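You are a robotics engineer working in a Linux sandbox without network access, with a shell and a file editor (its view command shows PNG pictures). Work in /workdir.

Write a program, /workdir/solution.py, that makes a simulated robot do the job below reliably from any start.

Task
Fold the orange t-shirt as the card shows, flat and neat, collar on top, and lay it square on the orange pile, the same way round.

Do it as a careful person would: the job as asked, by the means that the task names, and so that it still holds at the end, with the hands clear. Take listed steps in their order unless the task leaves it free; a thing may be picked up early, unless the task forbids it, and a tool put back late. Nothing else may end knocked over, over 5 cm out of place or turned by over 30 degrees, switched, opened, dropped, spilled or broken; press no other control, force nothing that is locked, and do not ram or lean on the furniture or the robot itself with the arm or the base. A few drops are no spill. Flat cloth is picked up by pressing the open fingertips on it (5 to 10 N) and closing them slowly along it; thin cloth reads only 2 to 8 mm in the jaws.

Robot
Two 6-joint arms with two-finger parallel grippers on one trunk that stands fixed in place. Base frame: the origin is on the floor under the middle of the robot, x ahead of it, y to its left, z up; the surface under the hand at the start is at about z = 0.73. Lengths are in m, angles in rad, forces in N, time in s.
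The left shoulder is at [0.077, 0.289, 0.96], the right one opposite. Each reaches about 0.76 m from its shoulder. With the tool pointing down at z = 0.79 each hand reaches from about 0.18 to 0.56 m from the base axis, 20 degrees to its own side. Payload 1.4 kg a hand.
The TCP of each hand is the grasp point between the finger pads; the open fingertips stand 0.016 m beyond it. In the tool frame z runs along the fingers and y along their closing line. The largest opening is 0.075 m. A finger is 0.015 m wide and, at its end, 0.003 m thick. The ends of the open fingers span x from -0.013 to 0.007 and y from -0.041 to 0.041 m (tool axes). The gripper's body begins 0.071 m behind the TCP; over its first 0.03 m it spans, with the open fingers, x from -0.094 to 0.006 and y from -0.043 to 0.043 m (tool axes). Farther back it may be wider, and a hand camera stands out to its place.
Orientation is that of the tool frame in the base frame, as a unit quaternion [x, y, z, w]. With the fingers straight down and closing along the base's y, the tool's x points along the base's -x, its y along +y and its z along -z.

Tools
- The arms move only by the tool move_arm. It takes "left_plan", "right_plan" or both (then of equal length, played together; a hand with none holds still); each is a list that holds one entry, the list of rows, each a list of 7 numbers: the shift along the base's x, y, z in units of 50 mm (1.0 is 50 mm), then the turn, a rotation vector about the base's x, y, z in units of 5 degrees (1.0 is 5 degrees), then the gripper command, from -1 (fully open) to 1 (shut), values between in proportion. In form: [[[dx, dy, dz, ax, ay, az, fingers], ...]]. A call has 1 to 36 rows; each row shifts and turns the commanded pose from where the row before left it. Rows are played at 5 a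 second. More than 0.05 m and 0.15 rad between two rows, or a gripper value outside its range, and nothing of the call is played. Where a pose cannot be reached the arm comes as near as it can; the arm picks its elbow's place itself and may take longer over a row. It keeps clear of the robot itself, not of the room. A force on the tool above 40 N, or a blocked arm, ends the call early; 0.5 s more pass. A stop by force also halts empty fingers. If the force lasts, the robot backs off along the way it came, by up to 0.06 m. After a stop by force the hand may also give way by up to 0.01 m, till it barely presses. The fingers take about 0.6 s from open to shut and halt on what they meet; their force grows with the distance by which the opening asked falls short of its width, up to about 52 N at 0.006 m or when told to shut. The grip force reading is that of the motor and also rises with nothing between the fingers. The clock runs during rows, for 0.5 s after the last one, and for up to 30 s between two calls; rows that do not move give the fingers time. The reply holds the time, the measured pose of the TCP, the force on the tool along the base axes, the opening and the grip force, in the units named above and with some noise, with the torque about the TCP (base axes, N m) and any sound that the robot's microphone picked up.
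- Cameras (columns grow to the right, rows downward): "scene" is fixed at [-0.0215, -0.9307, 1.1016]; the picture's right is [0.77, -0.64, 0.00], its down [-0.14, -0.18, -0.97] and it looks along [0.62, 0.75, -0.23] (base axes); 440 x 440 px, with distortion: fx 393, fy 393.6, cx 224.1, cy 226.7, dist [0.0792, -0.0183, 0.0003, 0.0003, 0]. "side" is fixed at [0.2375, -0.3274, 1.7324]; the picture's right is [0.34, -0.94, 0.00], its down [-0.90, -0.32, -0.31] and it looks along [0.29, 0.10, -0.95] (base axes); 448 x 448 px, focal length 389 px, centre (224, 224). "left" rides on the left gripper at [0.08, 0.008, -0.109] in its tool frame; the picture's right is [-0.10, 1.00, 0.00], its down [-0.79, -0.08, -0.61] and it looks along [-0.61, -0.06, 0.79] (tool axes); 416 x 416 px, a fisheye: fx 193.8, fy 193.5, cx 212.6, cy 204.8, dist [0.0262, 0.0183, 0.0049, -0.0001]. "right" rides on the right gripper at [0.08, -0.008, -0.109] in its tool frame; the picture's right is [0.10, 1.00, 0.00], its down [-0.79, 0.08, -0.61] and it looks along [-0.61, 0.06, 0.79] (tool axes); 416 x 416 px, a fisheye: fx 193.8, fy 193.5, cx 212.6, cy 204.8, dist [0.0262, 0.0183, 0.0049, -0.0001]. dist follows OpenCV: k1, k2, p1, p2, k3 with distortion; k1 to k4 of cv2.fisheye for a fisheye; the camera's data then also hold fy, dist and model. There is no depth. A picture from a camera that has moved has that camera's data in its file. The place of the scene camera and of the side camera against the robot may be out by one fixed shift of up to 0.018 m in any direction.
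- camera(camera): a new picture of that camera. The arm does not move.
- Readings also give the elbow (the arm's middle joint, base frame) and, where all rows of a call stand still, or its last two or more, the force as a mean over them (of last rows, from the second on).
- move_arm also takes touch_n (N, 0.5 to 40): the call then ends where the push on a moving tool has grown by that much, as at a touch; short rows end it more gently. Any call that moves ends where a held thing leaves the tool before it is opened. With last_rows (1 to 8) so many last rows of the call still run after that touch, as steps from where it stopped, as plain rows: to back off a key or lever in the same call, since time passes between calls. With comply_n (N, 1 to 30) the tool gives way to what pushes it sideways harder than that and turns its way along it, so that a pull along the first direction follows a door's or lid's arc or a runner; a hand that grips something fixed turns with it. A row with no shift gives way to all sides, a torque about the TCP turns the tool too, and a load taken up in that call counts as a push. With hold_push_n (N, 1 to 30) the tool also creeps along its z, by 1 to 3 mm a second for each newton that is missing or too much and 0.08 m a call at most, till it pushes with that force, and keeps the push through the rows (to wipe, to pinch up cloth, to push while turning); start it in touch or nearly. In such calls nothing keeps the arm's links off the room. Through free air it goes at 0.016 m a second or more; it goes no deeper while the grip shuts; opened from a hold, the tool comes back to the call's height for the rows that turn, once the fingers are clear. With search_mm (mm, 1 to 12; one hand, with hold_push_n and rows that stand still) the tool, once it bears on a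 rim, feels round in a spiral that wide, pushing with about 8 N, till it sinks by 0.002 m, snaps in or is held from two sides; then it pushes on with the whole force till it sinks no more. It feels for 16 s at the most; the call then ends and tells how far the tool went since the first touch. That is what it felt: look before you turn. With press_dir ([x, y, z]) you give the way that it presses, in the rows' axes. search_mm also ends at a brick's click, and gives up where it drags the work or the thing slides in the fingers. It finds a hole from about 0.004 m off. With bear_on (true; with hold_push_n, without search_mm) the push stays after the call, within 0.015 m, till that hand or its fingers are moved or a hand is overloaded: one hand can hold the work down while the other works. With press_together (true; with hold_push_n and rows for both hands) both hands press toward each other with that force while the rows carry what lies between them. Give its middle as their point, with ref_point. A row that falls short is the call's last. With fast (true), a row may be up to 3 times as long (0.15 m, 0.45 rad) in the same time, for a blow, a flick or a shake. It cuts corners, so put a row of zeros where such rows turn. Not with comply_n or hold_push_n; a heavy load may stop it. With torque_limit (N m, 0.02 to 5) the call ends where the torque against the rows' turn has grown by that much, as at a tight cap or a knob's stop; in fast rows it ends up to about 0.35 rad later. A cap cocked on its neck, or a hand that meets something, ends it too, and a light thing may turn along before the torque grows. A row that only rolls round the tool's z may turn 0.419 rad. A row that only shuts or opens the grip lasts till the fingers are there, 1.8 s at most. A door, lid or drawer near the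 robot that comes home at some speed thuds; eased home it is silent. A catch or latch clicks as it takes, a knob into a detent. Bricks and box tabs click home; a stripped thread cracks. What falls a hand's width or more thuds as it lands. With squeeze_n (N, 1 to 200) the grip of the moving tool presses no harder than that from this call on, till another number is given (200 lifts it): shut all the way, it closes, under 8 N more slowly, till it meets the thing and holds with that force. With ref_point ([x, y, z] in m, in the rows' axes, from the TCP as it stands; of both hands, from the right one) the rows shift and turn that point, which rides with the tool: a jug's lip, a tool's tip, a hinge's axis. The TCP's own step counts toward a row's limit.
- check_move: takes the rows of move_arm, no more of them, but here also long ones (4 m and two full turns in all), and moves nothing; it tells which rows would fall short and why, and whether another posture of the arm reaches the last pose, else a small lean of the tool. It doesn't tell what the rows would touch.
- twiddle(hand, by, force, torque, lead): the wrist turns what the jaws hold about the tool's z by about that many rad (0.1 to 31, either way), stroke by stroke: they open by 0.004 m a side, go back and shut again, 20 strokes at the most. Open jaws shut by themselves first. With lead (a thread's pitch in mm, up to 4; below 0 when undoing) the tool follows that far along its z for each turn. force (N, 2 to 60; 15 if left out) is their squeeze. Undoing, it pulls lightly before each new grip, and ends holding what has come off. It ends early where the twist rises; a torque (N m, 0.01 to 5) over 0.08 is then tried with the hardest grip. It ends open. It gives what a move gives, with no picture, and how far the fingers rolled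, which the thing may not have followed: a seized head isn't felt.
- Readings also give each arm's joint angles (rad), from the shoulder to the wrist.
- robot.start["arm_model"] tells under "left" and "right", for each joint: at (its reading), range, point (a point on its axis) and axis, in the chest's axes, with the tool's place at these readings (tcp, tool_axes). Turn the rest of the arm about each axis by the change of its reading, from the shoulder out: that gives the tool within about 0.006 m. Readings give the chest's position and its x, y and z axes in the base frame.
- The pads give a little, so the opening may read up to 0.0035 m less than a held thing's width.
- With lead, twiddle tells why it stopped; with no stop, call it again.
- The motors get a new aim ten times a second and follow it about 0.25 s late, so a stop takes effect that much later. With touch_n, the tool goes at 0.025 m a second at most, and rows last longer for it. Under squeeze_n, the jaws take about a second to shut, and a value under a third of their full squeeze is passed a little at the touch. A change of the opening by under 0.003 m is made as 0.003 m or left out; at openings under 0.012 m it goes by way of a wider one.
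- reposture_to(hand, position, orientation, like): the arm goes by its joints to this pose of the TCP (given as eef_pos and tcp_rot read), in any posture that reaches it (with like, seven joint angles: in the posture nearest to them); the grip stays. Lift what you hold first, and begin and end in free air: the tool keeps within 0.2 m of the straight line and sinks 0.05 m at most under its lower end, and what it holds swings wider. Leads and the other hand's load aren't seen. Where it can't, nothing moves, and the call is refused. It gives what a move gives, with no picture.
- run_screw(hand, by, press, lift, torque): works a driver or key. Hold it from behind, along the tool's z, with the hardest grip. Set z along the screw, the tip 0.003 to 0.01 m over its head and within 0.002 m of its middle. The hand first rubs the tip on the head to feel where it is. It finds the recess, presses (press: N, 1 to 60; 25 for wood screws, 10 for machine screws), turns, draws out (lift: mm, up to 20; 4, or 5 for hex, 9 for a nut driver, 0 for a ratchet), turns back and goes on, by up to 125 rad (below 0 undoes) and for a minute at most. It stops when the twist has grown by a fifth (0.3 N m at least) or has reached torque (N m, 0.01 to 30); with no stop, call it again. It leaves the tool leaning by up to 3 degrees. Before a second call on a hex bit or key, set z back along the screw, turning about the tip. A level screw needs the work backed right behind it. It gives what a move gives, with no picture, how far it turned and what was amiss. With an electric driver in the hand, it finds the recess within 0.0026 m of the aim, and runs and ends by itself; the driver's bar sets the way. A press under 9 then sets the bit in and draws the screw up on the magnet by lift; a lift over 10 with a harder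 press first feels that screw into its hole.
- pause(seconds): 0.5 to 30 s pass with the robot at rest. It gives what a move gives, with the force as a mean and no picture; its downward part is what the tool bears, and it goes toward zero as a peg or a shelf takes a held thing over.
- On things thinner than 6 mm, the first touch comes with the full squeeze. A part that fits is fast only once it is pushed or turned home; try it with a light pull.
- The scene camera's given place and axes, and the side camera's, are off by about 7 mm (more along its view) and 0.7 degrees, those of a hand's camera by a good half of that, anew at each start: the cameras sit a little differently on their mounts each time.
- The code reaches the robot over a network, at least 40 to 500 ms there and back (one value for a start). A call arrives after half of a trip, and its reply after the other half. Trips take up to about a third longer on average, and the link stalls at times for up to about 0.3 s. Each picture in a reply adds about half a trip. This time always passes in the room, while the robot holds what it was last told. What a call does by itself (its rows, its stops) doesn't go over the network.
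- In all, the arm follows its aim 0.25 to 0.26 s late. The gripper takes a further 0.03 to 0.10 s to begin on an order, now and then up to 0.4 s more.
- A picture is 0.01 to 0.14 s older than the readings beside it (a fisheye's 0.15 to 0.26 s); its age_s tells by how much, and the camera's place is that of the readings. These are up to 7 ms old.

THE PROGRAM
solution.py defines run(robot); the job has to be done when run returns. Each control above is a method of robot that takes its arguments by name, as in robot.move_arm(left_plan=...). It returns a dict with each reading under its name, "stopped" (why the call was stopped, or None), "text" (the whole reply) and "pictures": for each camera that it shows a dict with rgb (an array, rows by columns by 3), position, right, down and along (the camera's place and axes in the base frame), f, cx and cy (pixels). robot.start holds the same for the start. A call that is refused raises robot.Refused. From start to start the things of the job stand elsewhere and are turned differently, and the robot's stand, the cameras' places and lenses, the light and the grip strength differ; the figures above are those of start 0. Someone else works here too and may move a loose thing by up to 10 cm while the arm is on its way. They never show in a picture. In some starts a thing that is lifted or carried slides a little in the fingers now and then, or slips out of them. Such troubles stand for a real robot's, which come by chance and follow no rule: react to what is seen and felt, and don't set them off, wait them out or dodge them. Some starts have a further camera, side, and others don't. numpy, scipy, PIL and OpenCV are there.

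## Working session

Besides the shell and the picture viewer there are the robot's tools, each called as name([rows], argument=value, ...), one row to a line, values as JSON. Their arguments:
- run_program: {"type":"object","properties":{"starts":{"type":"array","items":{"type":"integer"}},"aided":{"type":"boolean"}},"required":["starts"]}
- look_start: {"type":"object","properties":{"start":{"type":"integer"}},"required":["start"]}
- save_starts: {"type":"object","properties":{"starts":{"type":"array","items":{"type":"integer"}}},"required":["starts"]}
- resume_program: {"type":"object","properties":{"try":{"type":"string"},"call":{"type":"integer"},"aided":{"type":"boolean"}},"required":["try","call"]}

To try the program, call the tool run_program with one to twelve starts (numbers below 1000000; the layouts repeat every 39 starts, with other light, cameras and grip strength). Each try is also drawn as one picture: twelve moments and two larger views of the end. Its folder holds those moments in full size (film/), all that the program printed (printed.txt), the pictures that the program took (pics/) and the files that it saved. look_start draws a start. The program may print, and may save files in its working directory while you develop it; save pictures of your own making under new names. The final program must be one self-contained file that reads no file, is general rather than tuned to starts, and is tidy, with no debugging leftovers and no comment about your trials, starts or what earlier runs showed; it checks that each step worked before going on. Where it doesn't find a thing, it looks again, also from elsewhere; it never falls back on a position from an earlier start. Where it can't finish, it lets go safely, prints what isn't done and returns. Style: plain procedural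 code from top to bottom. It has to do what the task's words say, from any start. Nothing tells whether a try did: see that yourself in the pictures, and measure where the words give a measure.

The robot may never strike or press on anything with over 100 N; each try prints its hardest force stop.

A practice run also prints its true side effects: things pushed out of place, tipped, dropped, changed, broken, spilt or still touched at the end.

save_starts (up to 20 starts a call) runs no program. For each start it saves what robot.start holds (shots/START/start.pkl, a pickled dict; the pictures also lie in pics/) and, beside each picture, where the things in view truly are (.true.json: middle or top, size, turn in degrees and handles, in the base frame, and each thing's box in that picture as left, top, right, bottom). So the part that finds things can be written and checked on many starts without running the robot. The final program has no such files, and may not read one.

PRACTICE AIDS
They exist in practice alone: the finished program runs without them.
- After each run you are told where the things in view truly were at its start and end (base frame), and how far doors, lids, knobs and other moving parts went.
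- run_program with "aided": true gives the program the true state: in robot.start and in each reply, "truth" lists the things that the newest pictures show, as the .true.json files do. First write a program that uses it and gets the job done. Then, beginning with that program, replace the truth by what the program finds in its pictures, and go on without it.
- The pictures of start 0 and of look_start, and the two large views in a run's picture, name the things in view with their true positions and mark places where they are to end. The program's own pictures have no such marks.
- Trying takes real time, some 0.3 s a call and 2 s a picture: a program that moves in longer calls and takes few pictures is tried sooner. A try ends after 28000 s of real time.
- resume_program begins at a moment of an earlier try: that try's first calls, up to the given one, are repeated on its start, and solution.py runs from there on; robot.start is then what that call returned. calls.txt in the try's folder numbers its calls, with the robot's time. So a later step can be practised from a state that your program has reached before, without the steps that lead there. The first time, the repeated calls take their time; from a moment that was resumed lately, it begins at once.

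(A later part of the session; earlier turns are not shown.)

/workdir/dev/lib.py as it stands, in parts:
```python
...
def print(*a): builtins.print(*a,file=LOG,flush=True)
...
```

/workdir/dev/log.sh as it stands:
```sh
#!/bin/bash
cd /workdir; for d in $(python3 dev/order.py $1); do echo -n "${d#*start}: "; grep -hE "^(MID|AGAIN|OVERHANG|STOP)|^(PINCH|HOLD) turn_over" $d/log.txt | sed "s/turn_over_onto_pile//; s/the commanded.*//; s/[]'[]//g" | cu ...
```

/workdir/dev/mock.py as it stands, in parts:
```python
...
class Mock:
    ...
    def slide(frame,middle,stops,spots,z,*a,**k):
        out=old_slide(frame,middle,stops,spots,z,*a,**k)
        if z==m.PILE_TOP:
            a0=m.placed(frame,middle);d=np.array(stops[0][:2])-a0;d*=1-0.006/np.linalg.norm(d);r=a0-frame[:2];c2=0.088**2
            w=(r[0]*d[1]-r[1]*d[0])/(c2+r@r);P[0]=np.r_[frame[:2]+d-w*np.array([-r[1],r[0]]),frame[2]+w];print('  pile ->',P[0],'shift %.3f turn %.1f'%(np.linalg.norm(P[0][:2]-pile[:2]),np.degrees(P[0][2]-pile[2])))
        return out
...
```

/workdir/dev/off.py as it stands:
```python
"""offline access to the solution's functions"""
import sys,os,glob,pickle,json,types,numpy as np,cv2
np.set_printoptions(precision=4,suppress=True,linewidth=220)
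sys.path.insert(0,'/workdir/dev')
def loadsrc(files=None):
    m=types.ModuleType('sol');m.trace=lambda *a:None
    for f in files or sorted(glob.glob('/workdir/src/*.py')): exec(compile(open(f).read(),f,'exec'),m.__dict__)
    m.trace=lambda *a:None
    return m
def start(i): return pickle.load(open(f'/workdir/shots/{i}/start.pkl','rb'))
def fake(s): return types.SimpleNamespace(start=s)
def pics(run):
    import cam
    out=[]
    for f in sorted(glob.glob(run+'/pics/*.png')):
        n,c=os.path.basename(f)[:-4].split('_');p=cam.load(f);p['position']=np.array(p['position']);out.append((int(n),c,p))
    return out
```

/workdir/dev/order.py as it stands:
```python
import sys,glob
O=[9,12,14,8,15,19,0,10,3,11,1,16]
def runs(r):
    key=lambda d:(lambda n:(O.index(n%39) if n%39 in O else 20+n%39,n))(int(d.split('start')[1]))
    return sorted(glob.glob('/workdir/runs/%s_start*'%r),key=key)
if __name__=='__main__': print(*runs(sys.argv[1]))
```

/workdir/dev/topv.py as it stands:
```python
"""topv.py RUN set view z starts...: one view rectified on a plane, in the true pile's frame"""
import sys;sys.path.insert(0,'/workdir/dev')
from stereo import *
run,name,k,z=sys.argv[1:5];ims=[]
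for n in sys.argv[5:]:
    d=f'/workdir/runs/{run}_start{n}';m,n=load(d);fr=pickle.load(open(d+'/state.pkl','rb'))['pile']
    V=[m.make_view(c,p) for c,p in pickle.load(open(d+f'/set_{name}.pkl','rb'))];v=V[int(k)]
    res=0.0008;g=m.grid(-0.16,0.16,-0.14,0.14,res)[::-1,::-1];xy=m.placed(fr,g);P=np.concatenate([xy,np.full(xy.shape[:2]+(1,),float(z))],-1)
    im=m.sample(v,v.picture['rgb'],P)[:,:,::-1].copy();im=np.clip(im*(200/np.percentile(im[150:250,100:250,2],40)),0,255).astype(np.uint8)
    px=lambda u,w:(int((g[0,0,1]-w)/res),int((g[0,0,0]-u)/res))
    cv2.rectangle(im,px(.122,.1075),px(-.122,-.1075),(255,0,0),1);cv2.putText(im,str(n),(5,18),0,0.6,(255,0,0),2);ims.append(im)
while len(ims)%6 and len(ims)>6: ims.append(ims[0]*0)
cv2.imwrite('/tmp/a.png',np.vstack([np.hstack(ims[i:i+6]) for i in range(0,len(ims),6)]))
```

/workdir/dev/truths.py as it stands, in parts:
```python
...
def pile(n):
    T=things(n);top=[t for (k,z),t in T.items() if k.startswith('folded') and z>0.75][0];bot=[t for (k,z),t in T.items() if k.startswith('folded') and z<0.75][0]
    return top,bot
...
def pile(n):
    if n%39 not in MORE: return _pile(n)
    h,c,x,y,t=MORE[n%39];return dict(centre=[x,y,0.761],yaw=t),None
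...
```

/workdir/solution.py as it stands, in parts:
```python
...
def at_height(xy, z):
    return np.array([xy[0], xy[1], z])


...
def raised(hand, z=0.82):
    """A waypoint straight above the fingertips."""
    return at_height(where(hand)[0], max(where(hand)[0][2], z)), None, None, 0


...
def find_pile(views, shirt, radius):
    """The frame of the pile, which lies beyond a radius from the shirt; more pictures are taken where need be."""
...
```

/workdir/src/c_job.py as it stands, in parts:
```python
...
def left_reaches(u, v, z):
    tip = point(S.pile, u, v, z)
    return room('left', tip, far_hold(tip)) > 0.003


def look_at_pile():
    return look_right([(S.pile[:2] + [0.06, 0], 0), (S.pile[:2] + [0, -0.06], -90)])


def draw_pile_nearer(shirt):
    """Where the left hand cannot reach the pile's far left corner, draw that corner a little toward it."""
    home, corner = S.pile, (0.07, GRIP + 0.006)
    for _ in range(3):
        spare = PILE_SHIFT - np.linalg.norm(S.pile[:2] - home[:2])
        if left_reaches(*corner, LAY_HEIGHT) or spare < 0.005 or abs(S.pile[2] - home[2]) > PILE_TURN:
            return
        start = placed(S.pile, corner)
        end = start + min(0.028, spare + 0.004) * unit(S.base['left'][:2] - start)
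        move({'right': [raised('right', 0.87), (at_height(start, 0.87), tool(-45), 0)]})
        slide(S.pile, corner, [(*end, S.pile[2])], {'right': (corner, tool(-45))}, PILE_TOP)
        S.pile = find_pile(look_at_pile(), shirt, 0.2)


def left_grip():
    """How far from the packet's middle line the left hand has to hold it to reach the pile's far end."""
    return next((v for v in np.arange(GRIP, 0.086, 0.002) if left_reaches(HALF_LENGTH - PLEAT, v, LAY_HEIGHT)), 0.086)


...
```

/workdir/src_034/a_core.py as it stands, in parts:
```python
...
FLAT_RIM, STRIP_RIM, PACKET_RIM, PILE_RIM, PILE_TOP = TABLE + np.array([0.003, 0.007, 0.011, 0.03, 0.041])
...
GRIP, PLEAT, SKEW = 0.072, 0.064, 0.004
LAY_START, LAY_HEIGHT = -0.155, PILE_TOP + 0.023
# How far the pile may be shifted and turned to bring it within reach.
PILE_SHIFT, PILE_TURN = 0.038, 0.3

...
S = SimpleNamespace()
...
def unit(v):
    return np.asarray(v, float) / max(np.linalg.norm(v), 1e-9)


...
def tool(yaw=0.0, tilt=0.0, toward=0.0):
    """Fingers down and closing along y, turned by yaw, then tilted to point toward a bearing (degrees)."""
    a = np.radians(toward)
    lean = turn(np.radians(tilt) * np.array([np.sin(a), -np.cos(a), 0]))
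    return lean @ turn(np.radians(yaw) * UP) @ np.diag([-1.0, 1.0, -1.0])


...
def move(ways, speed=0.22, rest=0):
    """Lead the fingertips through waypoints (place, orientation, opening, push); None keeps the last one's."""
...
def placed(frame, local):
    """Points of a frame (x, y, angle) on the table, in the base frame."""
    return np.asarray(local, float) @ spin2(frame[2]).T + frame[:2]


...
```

run_program(starts=[380,382,381,374,273,274,276,281,284,285,289,292], aided=true)

```text
start 380: the program ran to its end; ended at 318 s after 178 calls; force stops 0; side effects: none; picture: runs/034_start380/film.png
truly, at the start (base frame, m): orange t-shirt middle [0.434, 0.0, 0.732], its own corners (two of the hem, then the upper outer ends) [[0.174, 0.182, 0.732], [0.174, -0.182, 0.733], [0.561, -0.275, 0.733], [0.561, 0.274, 0.733]], the middle of its top edge [0.658, 0.0, 0.732], 100% lying open; folded orange t-shirt middle [0.312, -0.366, 0.761], turned -98.0 degrees; folded orange t-shirt middle [0.31, -0.369, 0.74], turned -100.0 degrees
truly, at the end (base frame, m): orange t-shirt middle [0.299, -0.366, 0.782], its own corners (two of the hem, then the upper outer ends) [[0.416, -0.347, 0.781], [0.39, -0.406, 0.777], [0.332, -0.309, 0.785], [0.317, -0.414, 0.781]], the middle of its top edge [0.417, -0.376, 0.781], 26% lying open; folded orange t-shirt middle [0.312, -0.366, 0.761], turned -98.0 degrees; folded orange t-shirt middle [0.31, -0.369, 0.74], turned -100.0 degrees; small brown beer bottle middle [0.38, 0.553, 0.8], turned -10.0 degrees; small green beer bottle middle [0.467, 0.553, 0.8], turned 60.0 degrees

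start 382: the program ran to its end; ended at 377 s after 177 calls; force stops 0; side effects: none; picture: runs/034_start382/film.png
truly, at the start (base frame, m): orange t-shirt middle [0.434, 0.0, 0.732], its own corners (two of the hem, then the upper outer ends) [[0.174, 0.182, 0.732], [0.174, -0.182, 0.733], [0.561, -0.274, 0.733], [0.561, 0.274, 0.733]], the middle of its top edge [0.658, 0.0, 0.732], 100% lying open; folded orange t-shirt middle [0.33, -0.404, 0.761], turned -103.0 degrees; folded orange t-shirt middle [0.329, -0.404, 0.74], turned -106.0 degrees
truly, at the end (base frame, m): orange t-shirt middle [0.317, -0.4, 0.781], its own corners (two of the hem, then the upper outer ends) [[0.429, -0.379, 0.782], [0.408, -0.451, 0.783], [0.364, -0.363, 0.784], [0.332, -0.452, 0.781]], the middle of its top edge [0.437, -0.428, 0.773], 29% lying open; folded orange t-shirt middle [0.333, -0.404, 0.761], turned -102.0 degrees; folded orange t-shirt middle [0.33, -0.405, 0.74], turned -105.0 degrees; folding card middle [0.734, -0.43, 0.863], turned -90.0 degrees

start 381: the program ran to its end; ended at 322 s after 182 calls; force stops 0; side effects: none; picture: runs/034_start381/film.png
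truly, at the start (base frame, m): orange t-shirt middle [0.434, -0.05, 0.732], its own corners (two of the hem, then the upper outer ends) [[0.174, 0.132, 0.732], [0.174, -0.232, 0.733], [0.561, -0.325, 0.733], [0.561, 0.224, 0.733]], the middle of its top edge [0.658, -0.05, 0.732], 100% lying open; folded orange t-shirt middle [0.302, -0.434, 0.761], turned -91.0 degrees; folded orange t-shirt middle [0.299, -0.433, 0.74], turned -94.0 degrees; small brown beer bottle middle [0.38, 0.503, 0.8], turned -10.0 degrees; small green beer bottle middle [0.467, 0.503, 0.8], turned 60.0 degrees
truly, at the end (base frame, m): orange t-shirt middle [0.288, -0.434, 0.781], its own corners (two of the hem, then the upper outer ends) [[0.396, -0.386, 0.781], [0.381, -0.474, 0.78], [0.336, -0.387, 0.786], [0.29, -0.473, 0.781]], the middle of its top edge [0.411, -0.44, 0.773], 28% lying open; folded orange t-shirt middle [0.302, -0.434, 0.761], turned -91.0 degrees; folded orange t-shirt middle [0.299, -0.433, 0.74], turned -94.0 degrees; small brown beer bottle middle [0.38, 0.503, 0.8], turned -10.0 degrees; small green beer bottle middle [0.467, 0.503, 0.8], turned 60.0 degrees; small green beer bottle middle [0.467, 0.589, 0.8], turned 20.0 degrees

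start 374: the program ran to its end; ended at 378 s after 212 calls; force stops 0; side effects: none; picture: runs/034_start374/film.png
truly, at the start (base frame, m): orange t-shirt middle [0.484, -0.1, 0.732], its own corners (two of the hem, then the upper outer ends) [[0.224, 0.082, 0.732], [0.224, -0.282, 0.733], [0.611, -0.375, 0.733], [0.611, 0.174, 0.733]], the middle of its top edge [0.708, -0.1, 0.732], 100% lying open; folded orange t-shirt middle [0.367, -0.486, 0.761], turned -98.0 degrees; folded orange t-shirt middle [0.364, -0.489, 0.74], turned -100.0 degrees
truly, at the end (base frame, m): orange t-shirt middle [0.355, -0.457, 0.782], its own corners (two of the hem, then the upper outer ends) [[0.464, -0.391, 0.784], [0.464, -0.467, 0.79], [0.373, -0.398, 0.785], [0.384, -0.499, 0.781]], the middle of its top edge [0.465, -0.434, 0.787], 27% lying open; folded orange t-shirt middle [0.362, -0.454, 0.761], turned -80.0 degrees; folded orange t-shirt middle [0.362, -0.444, 0.74], turned -83.0 degrees; small brown beer bottle middle [0.43, 0.453, 0.8], turned -10.0 degrees; small green beer bottle middle [0.517, 0.453, 0.8], turned 60.0 degrees; small brown beer bottle middle [0.43, 0.539, 0.8], turned -50.0 degrees; caddy floor middle [0.31, 0.535, 0.759], turned -90.0 degrees; small green beer bottle middle [0.517, 0.539, 0.8], turned 20.0 degrees; folding card middle [0.768, -0.531, 0.863], turned -93.0 degrees

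start 273: the program ran to its end; ended at 298 s after 177 calls; force stops 0; side effects: none; picture: runs/034_start273/film.png
truly, at the start (base frame, m): orange t-shirt middle [0.484, -0.05, 0.732], its own corners (two of the hem, then the upper outer ends) [[0.224, 0.132, 0.732], [0.224, -0.232, 0.733], [0.611, -0.324, 0.733], [0.611, 0.224, 0.733]], the middle of its top edge [0.708, -0.05, 0.732], 100% lying open; folded orange t-shirt middle [0.345, -0.417, 0.761], turned -88.0 degrees; folded orange t-shirt middle [0.343, -0.413, 0.74], turned -91.0 degrees; small brown beer bottle middle [0.43, 0.503, 0.8], turned -10.0 degrees
truly, at the end (base frame, m): orange t-shirt middle [0.33, -0.421, 0.781], its own corners (two of the hem, then the upper outer ends) [[0.45, -0.386, 0.783], [0.444, -0.454, 0.783], [0.351, -0.356, 0.785], [0.355, -0.458, 0.78]], the middle of its top edge [0.443, -0.411, 0.789], 26% lying open; folded orange t-shirt middle [0.347, -0.417, 0.761], turned -90.0 degrees; folded orange t-shirt middle [0.344, -0.415, 0.74], turned -92.0 degrees; small brown beer bottle middle [0.43, 0.503, 0.8], turned -10.0 degrees; small green beer bottle middle [0.517, 0.503, 0.8], turned 60.0 degrees; small brown beer bottle middle [0.43, 0.589, 0.8], turned -50.0 degrees; caddy floor middle [0.31, 0.585, 0.759], turned -90.0 degrees

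start 274: the program ran to its end; ended at 331 s after 178 calls; force stops 0; side effects: none; picture: runs/034_start274/film.png
truly, at the start (base frame, m): orange t-shirt middle [0.434, -0.05, 0.732], its own corners (two of the hem, then the upper outer ends) [[0.174, 0.132, 0.732], [0.174, -0.232, 0.733], [0.561, -0.325, 0.733], [0.561, 0.224, 0.733]], the middle of its top edge [0.658, -0.05, 0.732], 100% lying open; folded orange t-shirt middle [0.351, -0.454, 0.761], turned -69.0 degrees; folded orange t-shirt middle [0.349, -0.448, 0.74], turned -71.0 degrees; folding card middle [0.703, -0.483, 0.863], turned -91.0 degrees
truly, at the end (base frame, m): orange t-shirt middle [0.332, -0.464, 0.783], its own corners (two of the hem, then the upper outer ends) [[0.418, -0.396, 0.785], [0.428, -0.441, 0.781], [0.343, -0.397, 0.786], [0.382, -0.483, 0.78]], the middle of its top edge [0.447, -0.417, 0.773], 26% lying open; folded orange t-shirt middle [0.351, -0.454, 0.761], turned -69.0 degrees; folded orange t-shirt middle [0.349, -0.448, 0.74], turned -71.0 degrees; small brown beer bottle middle [0.38, 0.503, 0.8], turned -10.0 degrees; small green beer bottle middle [0.467, 0.503, 0.8], turned 60.0 degrees; folding card middle [0.703, -0.483, 0.863], turned -91.0 degrees; small brown beer bottle middle [0.38, 0.589, 0.8], turned -50.0 degrees; small green beer bottle middle [0.467, 0.589, 0.8], turned 20.0 degrees

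start 276: the program ran to its end; ended at 303 s after 173 calls; force stops 0; side effects: none; picture: runs/034_start276/film.png
truly, at the start (base frame, m): orange t-shirt middle [0.484, 0.1, 0.732], its own corners (two of the hem, then the upper outer ends) [[0.224, 0.282, 0.732], [0.224, -0.082, 0.733], [0.611, -0.175, 0.733], [0.611, 0.374, 0.733]], the middle of its top edge [0.708, 0.1, 0.732], 100% lying open; folded orange t-shirt middle [0.372, -0.257, 0.761], turned -95.0 degrees; folded orange t-shirt middle [0.369, -0.258, 0.74], turned -98.0 degrees
truly, at the end (base frame, m): orange t-shirt middle [0.356, -0.251, 0.781], its own corners (two of the hem, then the upper outer ends) [[0.473, -0.214, 0.776], [0.459, -0.295, 0.786], [0.394, -0.202, 0.787], [0.38, -0.286, 0.777]], the middle of its top edge [0.476, -0.261, 0.773], 28% lying open; folded orange t-shirt middle [0.374, -0.257, 0.761], turned -95.0 degrees; folded orange t-shirt middle [0.371, -0.258, 0.74], turned -98.0 degrees; folding card middle [0.757, -0.318, 0.863], turned -89.0 degrees

start 281: the program ran to its end; ended at 328 s after 178 calls; force stops 0; side effects: none; picture: runs/034_start281/film.png
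truly, at the start (base frame, m): orange t-shirt middle [0.484, 0.05, 0.732], its own corners (two of the hem, then the upper outer ends) [[0.224, 0.232, 0.732], [0.224, -0.132, 0.733], [0.611, -0.225, 0.733], [0.611, 0.324, 0.733]], the middle of its top edge [0.708, 0.05, 0.732], 100% lying open; folded orange t-shirt middle [0.394, -0.347, 0.761], turned -75.0 degrees; folded orange t-shirt middle [0.393, -0.338, 0.74], turned -78.0 degrees
truly, at the end (base frame, m): orange t-shirt middle [0.372, -0.357, 0.781], its own corners (two of the hem, then the upper outer ends) [[0.455, -0.28, 0.782], [0.468, -0.359, 0.774], [0.381, -0.289, 0.787], [0.419, -0.386, 0.781]], the middle of its top edge [0.492, -0.322, 0.773], 28% lying open; folded orange t-shirt middle [0.397, -0.347, 0.761], turned -75.0 degrees; folded orange t-shirt middle [0.396, -0.338, 0.74], turned -77.0 degrees; folding card middle [0.784, -0.38, 0.863], turned -90.0 degrees; small brown beer bottle middle [0.43, 0.603, 0.8], turned -10.0 degrees

start 284: the program ran to its end; ended at 331 s after 176 calls; force stops 0; side effects: none; picture: runs/034_start284/film.png
truly, at the start (base frame, m): orange t-shirt middle [0.484, 0.1, 0.732], its own corners (two of the hem, then the upper outer ends) [[0.224, 0.282, 0.732], [0.224, -0.082, 0.733], [0.611, -0.175, 0.733], [0.611, 0.374, 0.733]], the middle of its top edge [0.708, 0.1, 0.732], 100% lying open; folded orange t-shirt middle [0.449, -0.318, 0.761], turned -78.0 degrees; folded orange t-shirt middle [0.448, -0.309, 0.74], turned -81.0 degrees
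truly, at the end (base frame, m): orange t-shirt middle [0.442, -0.319, 0.782], its own corners (two of the hem, then the upper outer ends) [[0.552, -0.273, 0.781], [0.545, -0.317, 0.786], [0.467, -0.252, 0.786], [0.481, -0.368, 0.781]], the middle of its top edge [0.559, -0.296, 0.773], 27% lying open; folded orange t-shirt middle [0.449, -0.318, 0.761], turned -78.0 degrees; folded orange t-shirt middle [0.448, -0.309, 0.74], turned -81.0 degrees; folding card middle [0.765, -0.323, 0.863], turned -89.0 degrees

start 285: the program ran to its end; ended at 377 s after 175 calls; force stops 0; side effects: none; picture: runs/034_start285/film.png
truly, at the start (base frame, m): orange t-shirt middle [0.434, 0.0, 0.732], its own corners (two of the hem, then the upper outer ends) [[0.174, 0.182, 0.732], [0.174, -0.182, 0.733], [0.561, -0.275, 0.733], [0.561, 0.274, 0.733]], the middle of its top edge [0.658, 0.0, 0.732], 100% lying open; folded orange t-shirt middle [0.317, -0.372, 0.761], turned -89.0 degrees; folded orange t-shirt middle [0.314, -0.369, 0.74], turned -91.0 degrees
truly, at the end (base frame, m): orange t-shirt middle [0.298, -0.371, 0.781], its own corners (two of the hem, then the upper outer ends) [[0.414, -0.326, 0.78], [0.403, -0.393, 0.779], [0.317, -0.314, 0.786], [0.331, -0.418, 0.781]], the middle of its top edge [0.421, -0.368, 0.773], 27% lying open; folded orange t-shirt middle [0.317, -0.372, 0.761], turned -89.0 degrees; folded orange t-shirt middle [0.314, -0.369, 0.74], turned -91.0 degrees; small brown beer bottle middle [0.38, 0.553, 0.8], turned -10.0 degrees; small green beer bottle middle [0.467, 0.553, 0.8], turned 60.0 degrees; folding card middle [0.721, -0.423, 0.863], turned -93.0 degrees

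start 289: the program ran to its end; ended at 341 s after 178 calls; force stops 0; side effects: none; picture: runs/034_start289/film.png
truly, at the start (base frame, m): orange t-shirt middle [0.484, -0.05, 0.732], its own corners (two of the hem, then the upper outer ends) [[0.224, 0.132, 0.732], [0.224, -0.232, 0.733], [0.611, -0.325, 0.733], [0.611, 0.224, 0.733]], the middle of its top edge [0.708, -0.05, 0.732], 100% lying open; folded orange t-shirt middle [0.37, -0.428, 0.761], turned -91.0 degrees; folded orange t-shirt middle [0.367, -0.426, 0.74], turned -93.0 degrees
truly, at the end (base frame, m): orange t-shirt middle [0.354, -0.426, 0.781], its own corners (two of the hem, then the upper outer ends) [[0.468, -0.4, 0.784], [0.475, -0.453, 0.786], [0.369, -0.369, 0.787], [0.382, -0.479, 0.781]], the middle of its top edge [0.468, -0.424, 0.785], 25% lying open; folded orange t-shirt middle [0.371, -0.429, 0.761], turned -91.0 degrees; folded orange t-shirt middle [0.368, -0.426, 0.74], turned -93.0 degrees; small brown beer bottle middle [0.43, 0.503, 0.8], turned -10.0 degrees; small green beer bottle middle [0.517, 0.503, 0.8], turned 60.0 degrees; small brown beer bottle middle [0.43, 0.589, 0.8], turned -50.0 degrees; folding card middle [0.773, -0.466, 0.863], turned -87.0 degrees; caddy floor middle [0.31, 0.585, 0.759], turned -90.0 degrees

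start 292: the program ran to its end; ended at 311 s after 176 calls; force stops 0; side effects: none; picture: runs/034_start292/film.png
truly, at the start (base frame, m): orange t-shirt middle [0.434, 0.0, 0.732], its own corners (two of the hem, then the upper outer ends) [[0.174, 0.182, 0.732], [0.174, -0.182, 0.733], [0.561, -0.275, 0.733], [0.561, 0.274, 0.733]], the middle of its top edge [0.658, 0.0, 0.732], 100% lying open; folded orange t-shirt middle [0.347, -0.402, 0.761], turned -91.0 degrees; folded orange t-shirt middle [0.345, -0.399, 0.74], turned -93.0 degrees
truly, at the end (base frame, m): orange t-shirt middle [0.335, -0.407, 0.782], its own corners (two of the hem, then the upper outer ends) [[0.455, -0.355, 0.782], [0.437, -0.412, 0.783], [0.351, -0.353, 0.786], [0.357, -0.45, 0.781]], the middle of its top edge [0.451, -0.408, 0.778], 27% lying open; folded orange t-shirt middle [0.348, -0.402, 0.761], turned -91.0 degrees; folded orange t-shirt middle [0.345, -0.399, 0.74], turned -93.0 degrees; small brown beer bottle middle [0.38, 0.553, 0.8], turned -10.0 degrees; small green beer bottle middle [0.467, 0.553, 0.8], turned 60.0 degrees; folding card middle [0.723, -0.425, 0.863], turned -89.0 degrees
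```

```bash
cd /workdir; bash dev/log.sh 034; python3 dev/fin.py 034 end2 | cut -c1-112; python3 dev/len.py 034 | tail -15; python3 dev/topv.py 034 end2 0 0.783 380 382 381 374 273 274 276 281 284 285 289 292; python3 -c "
import cv2;a=cv2.imread('/tmp/a.png');cv2.imwrite('/tmp/a.png',cv2.resize(a,None,fx=0.8,fy=0.8,interpolation=cv2.INTER_AREA))"
```

```text
285: PINCH  0.0078, 0.0079;HOLD  0.0076, 0.0079;MID mid0 0.0060 -0.0026;OVERHANG 0.0135;
281: PINCH  0.0080, 0.0067;HOLD  0.0078, 0.0066;MID mid0 0.0050 -0.0031;OVERHANG 0.0215;
292: PINCH  0.0074, 0.0074;HOLD  0.0074, 0.0074;MID mid0 0.0060 -0.0079;OVERHANG 0.0100;
273: PINCH  0.0070, 0.0080;HOLD  0.0069, 0.0080;MID mid0 0.0010 0.0006;OVERHANG 0.0135;
276: PINCH  0.0076, 0.0083;HOLD  0.0073, 0.0083;MID mid0 -0.0050 -0.0029;OVERHANG 0.0140;
284: PINCH  0.0083, 0.0083;HOLD  0.0079, 0.0083;MID mid0 -0.0050 -0.0035;OVERHANG 0.0175;
274: STOP 85.9 stopped in row 4 (left hand): the held thing left the tool; ;PINCH  0.0063, 0.0055;HOLD  0.0060, 0.0055;MID mid0 -0.0040 0.0075;OVERHANG 0.0215;
289: PINCH  0.0071, 0.0073;STOP 254.5 stopped in row 2 (left hand): the arm was blocked; ;HOLD  0.0071, 0.0073;MID mid0 -0.0020 -0.0048;OVERHANG 0.0135;
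374: STOP 282.4 stopped in row 4 (right hand): the held thing left the tool; ;PINCH  0.0072, 0.0082;HOLD  0.0072, 0.0082;MID mid0 0.0040 0.0004;OVERHANG 0.0100;
380: STOP 223.4 stopped in row 4 (right hand): the held thing left the tool; ;PINCH  0.0070, 0.0083;HOLD  0.0070, 0.0083;MID mid0 0.0020 0.0085;OVERHANG 0.0060;
381: PINCH  0.0078, 0.0070;HOLD  0.0077, 0.0070;MID mid0 0.0120 0.0019;HOLD  0.0077, 0.0070;MID mid1 0.0020 -0.0041;OVERHANG 0.0095;
382: STOP 268.8 stopped in row 4 (right hand): the held thing left the tool; ;PINCH  0.0080, 0.0078;HOLD  0.0080, 0.0076;MID mid0 -0.0020 0.0023;OVERHANG 0.0135;
285 end2  fold u -115 -123 v  105 -103 | far u   97   87 v   98  -99 | neck  104   2   2 | top 30 | hem u   98  
281 end2  fold u -133 -129 v   92 -107 | far u   90   98 v   98  -96 | neck   98   0   2 | top 29 | hem u   73  
292 end2  fold u -120 -116 v   96 -107 | far u  106   99 v   89 -101 | neck  103  -4   7 | top 27 | hem u  106  
273 end2  fold u -127 -121 v   90 -107 | far u  104   96 v   87 -111 | neck   96   6  18 | top 29 | hem u  103  
276 end2  fold u -123 -131 v  107  -97 | far u   96   90 v   93 -106 | neck  102   5   2 | top 31 | hem u   95  
284 end2  fold u -106 -117 v  108  -99 | far u  117  105 v   90  -93 | neck  112  -1   2 | top 29 | hem u  110  
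274 end2  fold u -114 -129 v   86  -94 | far u   89   95 v   92  -98 | neck  103   0   2 | top 31 | hem u   83  
289 end2  fold u -119 -120 v  101 -101 | far u   93  106 v  106  -88 | neck   97   7  14 | top 29 | hem u   96  
374 end2  fold u  -98 -118 v  105 -101 | far u  108  102 v   96 -111 | neck  105   2  16 | top 29 | hem u  111  
380 end2  fold u -115 -109 v  101 -107 | far u   92  101 v  101  -92 | neck  105   5  10 | top 28 | hem u  100  
381 end2  fold u -115 -126 v  105  -99 | far u   98  100 v   97 -105 | neck  109  -4   2 | top 28 | hem u   93  
382 end2  fold u -122 -127 v  110 -100 | far u   99   95 v   99 -111 | neck  107  -2   2 | top 27 | hem u   89  
034 274    38    38   246  6.3  5.5   232   103  -129   -20   -21    -3
034 276    23    31   242  7.6  8.3   233   102  -131    -7   -18     4
034 281    38    52   245  8.0  6.7   231    98  -133   -25   -27    -3
034 284    18    35   232  8.3  8.3   229   112  -117    -2    -7     0
034 285    25    34   234  7.8  7.9   227   104  -123    -6   -19     1
034 289    17    13   235  7.1  7.3   217    97  -120     8   -17     3
034 292    13    28   235  7.4  7.4   223   103  -120     3   -13    -5
034 374    14    22   233  7.2  8.2   223   105  -118     6    -7    -2
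034 380    26    39   245  7.0  8.3   221   105  -115    -5   -13    -2
034 381    29    45   242  7.8  7.0   235   109  -126   -16   -14    -0
034 382    41    38   247  8.0  7.8   234   107  -127   -18   -16     1
hemL hemR len | pinL pinR | len neck fold hem-neck cu cv
[  25.    34.2  239.8    7.5    7.6  227.3  103.4 -123.9   -6.2  -15.9
   -0.8] 
 [ 9.2  9.8  5.3  0.5  0.8  5.7  4.6  5.5 10.8  5.3  2.7]
```

View /tmp/a.png

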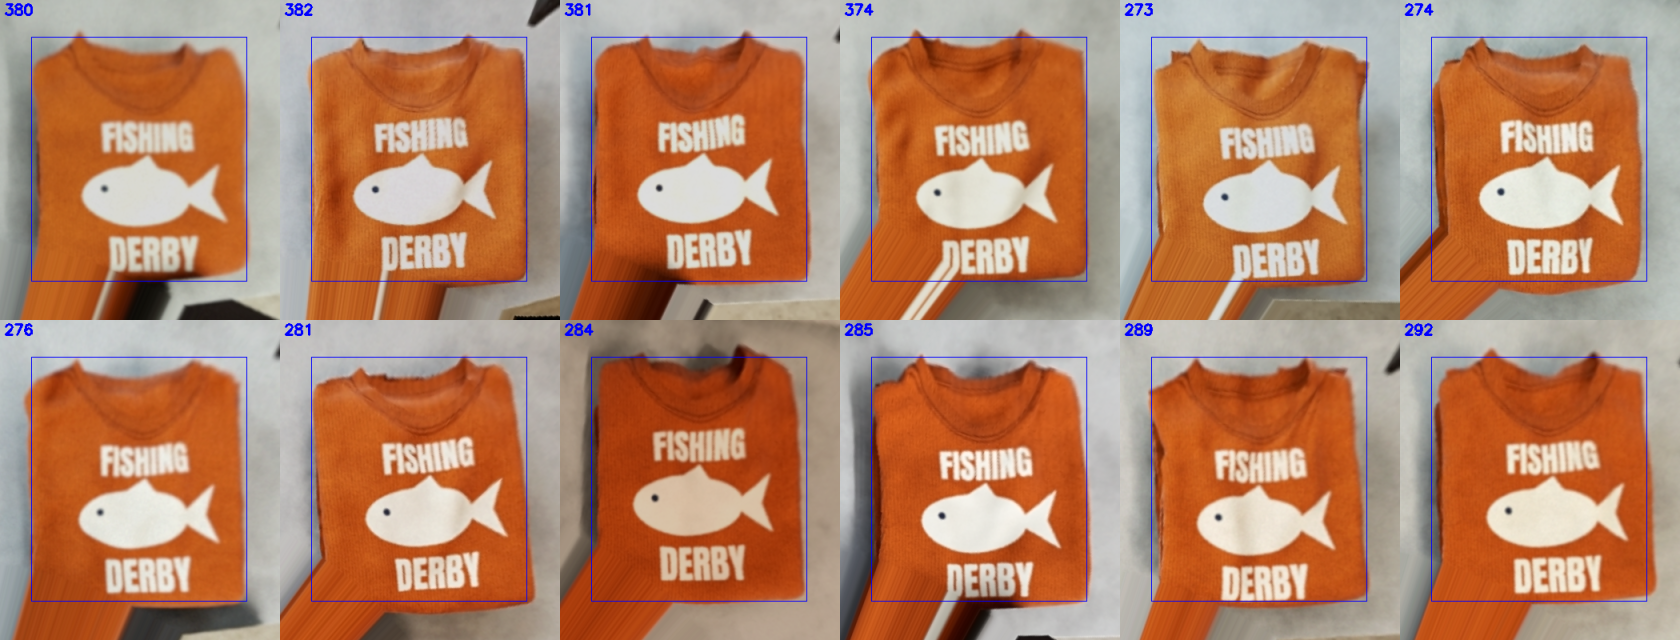

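```bash
cd /workdir; grep -hE "PILES|^PILE" runs/034_start374/log.txt | cut -c1-110; grep -B2 -A6 "^STOP" runs/034_start289/log.txt | grep -v truth | cut -c1-230; grep -B1 -A3 "^STOP" runs/034_start274/log.txt | grep -v truth | cut -c1-200; python3 dev/bulge.py 034 | cut -c5- | paste - -; python3 - <<'E'
import glob,numpy as np
for run in('026','028','034'):
    Z=[]
    for d in sorted(glob.glob(f'/workdir/runs/{run}_start*')):
        for l in open(d+'/log.txt'):
            if l.startswith('   truth'):
                t=eval(l[8:])
                if t['snap']=='sides': Z.append((t['own_corners'][3][2],t['top_z'],t['own_corners'][3][0]-t['centre'][0]))
    print(run,np.median(Z,0).round(4),np.max(Z,0).round(4))
E
```

```text
PILE [ 0.3638 -0.4844 -0.1811]
   PILES before [([0.367, -0.486, 0.761], -98.0), ([0.364, -0.489, 0.74], -100.0)]
   PILES after [([0.365, -0.476, 0.761], -92.0), ([0.363, -0.474, 0.74], -94.0)]
PILE [ 0.3638 -0.4801 -0.0702]
   PILES before [([0.365, -0.476, 0.761], -92.0), ([0.363, -0.474, 0.74], -94.0)]
   PILES after [([0.364, -0.465, 0.761], -86.0), ([0.364, -0.46, 0.74], -89.0)]
PILE [ 0.3627 -0.4706  0.0161]
   PILES before [([0.364, -0.465, 0.761], -86.0), ([0.364, -0.46, 0.74], -89.0)]
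   PILES after [([0.362, -0.454, 0.761], -80.0), ([0.362, -0.444, 0.74], -83.0)]
PILE [ 0.3602 -0.4602  0.1234]
PILE [ 0.3603 -0.4592  0.1373]
   PILES end [([0.362, -0.454, 0.761], -80.0), ([0.362, -0.444, 0.74], -83.0)]
  t=250.5 w=1667 l [ 0.2139 -0.3545  0.9856] err[ 0  1 -7] F[-2  9 -4] w0.0071 g24 r [ 0.204  -0.4895  0.9857] err[-2  2 -3] F[ 0  4 -3] w0.0073 g26 
  t=252.8 w=1698 l [ 0.2156 -0.3636  0.9759] err[  2   0 -15] F[ 2 -7  1] w0.0071 g24 r [ 0.2036 -0.4987  0.9863] err[-2  1  0] F[-1  4 -2] w0.0073 g26 
STOP 254.5 stopped in row 2 (left hand): the arm was blocked; the commanded pose is now the measured one
  t=254.5 w=1719 l [ 0.2151 -0.3633  0.9759] err[  2   0 -15] F[0 0 0] w0.0071 g24 stopped in row 2 (left hand): the arm was blocked; the commanded pose is now the measured one
HOLD turn_over_onto_pile ['0.0071', '0.0073']
   pile carry0 [0.37, -0.428, 0.761] -91.0
  t=259.6 w=1778 l [ 0.4219 -0.3802  0.803 ] err[-8 -5  9] F[-5 10  3] w0.0071 g24 r [ 0.4105 -0.5006  0.7986] err[-8 10  5] F[-5  4  2] w0.0076 g27 
MID mid0 -0.0020 -0.0048
  t=83.5 w=499 l [0.4474 0.2857 0.7328] err[-2  0  0] F[-4  1 13] w0.0340 g0 r [ 0.3491 -0.0641  0.7346] err[-2  0  2] F[ 2  3 14] w0.0340 g0 
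STOP 85.9 stopped in row 4 (left hand): the held thing left the tool; the commanded pose is now the measured one
  t=87.2 w=541 l [0.4526 0.2863 0.7328] err[3 1 0] F[-2 -1 12] w0.0030 g50 r [ 0.3493 -0.0655  0.7343] err[-1 -2  1] F[-1  1 13] w0.0022 g43 
  t=89.1 w=564 l [0.4519 0.2864 0.7468] err[-1  0 -4] F[-1 -2 -2] w0.0030 g50 r [ 0.3464 -0.0702  0.7456] err[-3 -5 -7] F[ 2  2 -3] w0.0022 g43 
PINCH fold_second_side ['0.0030', '0.0022']
273 curl    3  -16 widths 201 200 195 196 196 out 1	274 curl    3  -11 widths 195 193 189 192 194 out 3
276 curl   17   -8 widths 215 215 211 212 219 out 15	281 curl   -0  -15 widths 204 203 201 199 200 out 3
284 curl   12   -5 widths 199 204 204 204 208 out 4	285 curl    6   -4 widths 210 210 206 206 208 out 5
289 curl    8   -5 widths 201 201 200 201 205 out 3	292 curl    8   -8 widths 206 204 199 207 210 out 8
374 curl   11   -4 widths 205 205 202 207 212 out 9	380 curl    4   -9 widths 205 205 201 205 207 out 5
381 curl    9   -3 widths 212 206 204 210 216 out 13	382 curl    7   -2 widths 214 209 206 212 216 out 12
.6752 204.2976 201.5045 205.4522 208.0299]	
026 [0.7485 0.7565 0.053 ] [0.762 0.767 0.063]
028 [0.7505 0.757  0.048 ] [0.757 0.774 0.059]
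034 [0.744  0.7555 0.0425] [0.757 0.762 0.056]
```

```bash
cd /workdir; python3 - <<'E'
s=open('src/c_job.py').read()
old=s[s.index("def draw_pile_nearer"):s.index("def left_grip")]
new='''def draw_pile_nearer(shirt):
    """Where the left hand cannot reach the pile's far left corner, draw that corner a little toward it."""
    corner = 0.07, GRIP + 0.006
    home = S.pile = find_pile(look_at_pile(), shirt, 0.2)
    for _ in range(3):
        spare = PILE_SHIFT - np.linalg.norm(S.pile[:2] - home[:2])
        if left_reaches(*corner, LAY_HEIGHT) or spare < 0.005 or abs(S.pile[2] - home[2]) > PILE_TURN:
            return
        start = placed(S.pile, corner)
        end = start + min(0.028, spare + 0.004) * unit(S.base['left'][:2] - start)
        move({'right': [raised('right', 0.87), (at_height(start, 0.87), tool(-45), 0)]})
        slide(S.pile, corner, [(*end, S.pile[2])], {'right': (corner, tool(-45))}, PILE_TOP)
        S.pile = find_pile(look_at_pile(), shirt, 0.2)


'''
open('src/c_job.py','w').write(s.replace(old,new))
s=open('src/a_core.py').read();open('src/a_core.py','w').write(s.replace("PILE_SHIFT, PILE_TURN = 0.038, 0.3","PILE_SHIFT, PILE_TURN = 0.04, 0.3"))
E
cat src/*.py > solution.py; python3 dev/mock.py 3 11 23 2>&1 | grep -E "start|GAP|time|pile" | cut -c1-90; sed -n 14,66p src/a_core.py
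```

```text
start 3 [0.224 0.1   0.   ] [ 0.372  -0.257  -0.0873]
  time 304 calls 109
start 11 [0.224 0.1   0.   ] [ 0.449  -0.318   0.2094]
  time 304 calls 109
start 23 [ 0.224 -0.1    0.   ] [ 0.367  -0.486  -0.1396]
  pile -> [ 0.3647 -0.4763 -0.0191] shift 0.010 turn 6.9
  pile -> [ 0.3632 -0.4653  0.0975] shift 0.021 turn 13.6
  pile -> [ 0.3624 -0.4557  0.1829] shift 0.031 turn 18.5
  call 123  GAP 0.004 rail upper t=292
  call 124  GAP 0.006 rail upper t=299
  call 125  GAP 0.009 rail upper t=301
  call 126  GAP 0.001 rail upper t=303
  time 361 calls 136

HANDS = ('left', 'right')
SIDE = {'left': 1, 'right': -1}
UP = np.array([0.0, 0.0, 1.0])
TABLE = 0.73
TWO_LAYERS = TABLE + 0.006

# The arm: link lengths; wrist, fingertips and body in the tool frame; the front and top of the plate that the arms
# stand on; the jaws' largest opening; and the joints' stiffness (N m per rad) and the lag that friction gives them.
SHOULDER_OUT, UPPER_ARM, FOREARM, WRIST_LINK, ELBOW_OFFSET = 0.02, 0.264, 0.2524, 0.074, 0.24
WRIST = np.array([-0.044, 0.0, -0.1666])
TIP = np.array([0.003, 0.0, 0.016])
OPEN_TIPS = np.array([[0.006, -0.0393, 0.016], [0.006, 0.0393, 0.016]])
BODY = np.array([[x, y, -0.075] for x in (-0.094, 0.006) for y in (-0.043, 0.043)])
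PLATE = 0.165, 0.89
WIDEST = 0.075
STIFFNESS = np.array([80, 80, 80, 20, 10, 10])
FRICTION = np.radians([0.3, 1.05, 0.85, 0.75, 0.5, 0.65])

# Half of the flat shirt's outline: along it from the middle of the hem, and across it.
HALF = [(0, 0.182), (0.296, 0.182), (0.282, 0.221), (0.383, 0.285), (0.451, 0.169),
        (0.489, 0.07), (0.5, 0.059), (0.489, 0.037)]
NECK, MIDDLE = 0.484, (0.25, 0)
OUTLINE = np.array(HALF + [(NECK, 0)] + [(x, -y) for x, y in HALF[::-1]])

# The card's size, the shirt's outlines on the way to it, and the pile's outline, with the heights of their rims.
HALF_WIDTH, HALF_LENGTH, FOLD_TO_NECK = 0.1015, 0.12, 0.237
ONE_SIDE_IN = np.vstack([[(0, HALF_WIDTH + 0.002), (0.474, HALF_WIDTH + 0.002)], OUTLINE[5:]])
STRIP = np.vstack([[(0, HALF_WIDTH), (0.474, HALF_WIDTH)], OUTLINE[5:12], [(0.474, -HALF_WIDTH), (0, -HALF_WIDTH)]])
SQUARE = np.array([(-1, 1), (1, 1), (1, -1), (-1, -1)])
PACKET, PILE = SQUARE * [HALF_LENGTH, HALF_WIDTH + 0.002], SQUARE * [0.1145, 0.102]
FLAT_RIM, STRIP_RIM, PACKET_RIM, PILE_RIM, PILE_TOP = TABLE + np.array([0.003, 0.007, 0.011, 0.03, 0.041])

# What the jaws read at the least on cloth, and on both halves of the packet.
HELD, BOTH_HALVES = 0.0006, 0.005

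# The turn-over: how far from the packet's middle line the hands hold it, the cloth that their jaws gather, and how
# much more of it the right ones do; where along the pile the hands begin, and their height at the end.
GRIP, PLEAT, SKEW = 0.072, 0.064, 0.004
LAY_START, LAY_HEIGHT = -0.155, PILE_TOP + 0.023

# How far the pile may be shifted and turned to bring it within reach.
PILE_SHIFT, PILE_TURN = 0.04, 0.3

# The postures from which the flat shirt is seen: place of the left hand, yaw, tilt and the tilt's bearing.
POSTURES = ((0.31, 0.12, 0.84, 0, 0, 0), (0.43, 0.16, 0.86, 45, 12, -20), (0.56, 0.17, 1.05, 0, 50, -10),
            (0.58, 0.13, 0.86, -15, 35, -15), (0.46, 0.24, 0.88, -45, 0, 0), (0.31, 0.17, 0.87, -95, 0, 0),
            (0.42, 0.19, 0.97, -90, 15, -90))

# An arm's error: six joint offsets, four joints' sag per N m, a shift, and its camera's mount.
ERROR_MEAN = np.r_[0, -0.032, 0.04, 0, 0, 0, 0.0012, -0.0036, 0.0128, 0.018, 0, 0, 0.0025, 0, 0, 0, 0, -0.002, 0]
ERROR_SPREAD = np.r_[0.015, 0.025, 0.025, 0.06, 0.03, 0.04, 0.002, 0.002, 0.005, 0.008, 0.004, 0.008, 0.005,
                     [0.004] * 3, [0.006] * 3]
```

```bash
cd /workdir && awk 'length>120' solution.py | wc -l && wc -l solution.py && cat src/*.py | diff - solution.py && echo same && cp solution.py final_v2.py && cat dev/replay.py
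```

```text
0
1114 solution.py
same
"""replay.py RUN n:x,y,turn ... : calibrate from a clean run's own pictures, draw its last two pictures in the true pile frame"""
import sys;sys.path.insert(0,'/workdir/dev')
from off import *
from multiprocessing import Pool
def load(f):
    p={k:(np.array(v) if isinstance(v,list) else v) for k,v in json.load(open(f[:-3]+'json')).items()};p['rgb']=cv2.imread(f)[:,:,::-1].copy();return p
def setup(d):
    m=loadsrc();m.begin(fake(start(0)));F=[f for f in sorted(glob.glob(d+'/pics/*.png')) if not f.split('/')[-1].startswith('000') and f.endswith(('left.png','right.png'))]
    view=lambda f:m.make_view(f[:-4].split('_')[-1],load(f))
    if os.path.exists(d+'/cal.pkl'): m.S.error,mis=pickle.load(open(d+'/cal.pkl','rb'))
    else:
        V=[view(f) for f in F[:16]];fr,c=m.spot(V[:2],m.OUTLINE,np.radians(np.arange(-180,180,6)));fr,m.S.error,mis=m.calibrate(V,fr);pickle.dump((m.S.error,mis),open(d+'/cal.pkl','wb'))
    return m,F,view,mis
def one(a):
    n,p=a.split(':');x,y,t=map(float,p.split(','));fr=np.array([x,y,np.radians(t+90)])
    m,F,view,mis=setup(f'/workdir/runs/{sys.argv[1]}_start{n}');V=[view(f) for f in F[-2:]]
    res=0.0009;g=m.grid(-0.16,0.16,-0.14,0.14,res)[::-1,::-1];P=np.dstack([m.placed(fr,g),np.full(g.shape[:2],0.785)])
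    W=[(1.0001-m.sample(v,v.hidden.astype(np.float32),P))*((P-m.eye(v)[0])[...,2]/((P-m.eye(v)[0])**2).sum(-1))**12 for v in V]
    im=sum(w[...,None]*m.sample(v,v.picture['rgb'],P) for w,v in zip(W,V))/sum(W)[...,None];im=im[:,:,::-1]
    im=np.clip(im*(200/np.percentile(im[130:220,90:220,2],40)),0,255).astype(np.uint8).copy()
    px=lambda u,w:(int((g[0,0,1]-w)/res),int((g[0,0,0]-u)/res))
    cv2.rectangle(im,px(.122,.1075),px(-.122,-.1075),(255,0,0),1);cv2.rectangle(im,px(.14,.1255),px(-.14,-.1255),(0,160,0),1);cv2.putText(im,n,(5,15),0,0.55,(255,0,0),2)
    print(n,'pics',len(F),'calibration miss max %.4f'%mis.max());return im
if __name__=='__main__':
    ims=Pool(2).map(one,sys.argv[2:])
    while len(ims)%6 and len(ims)>6: ims.append(ims[0]*0)
    cv2.imwrite('/tmp/a.png',np.vstack([np.hstack(ims[i:i+6]) for i in range(0,len(ims),6)]))
```

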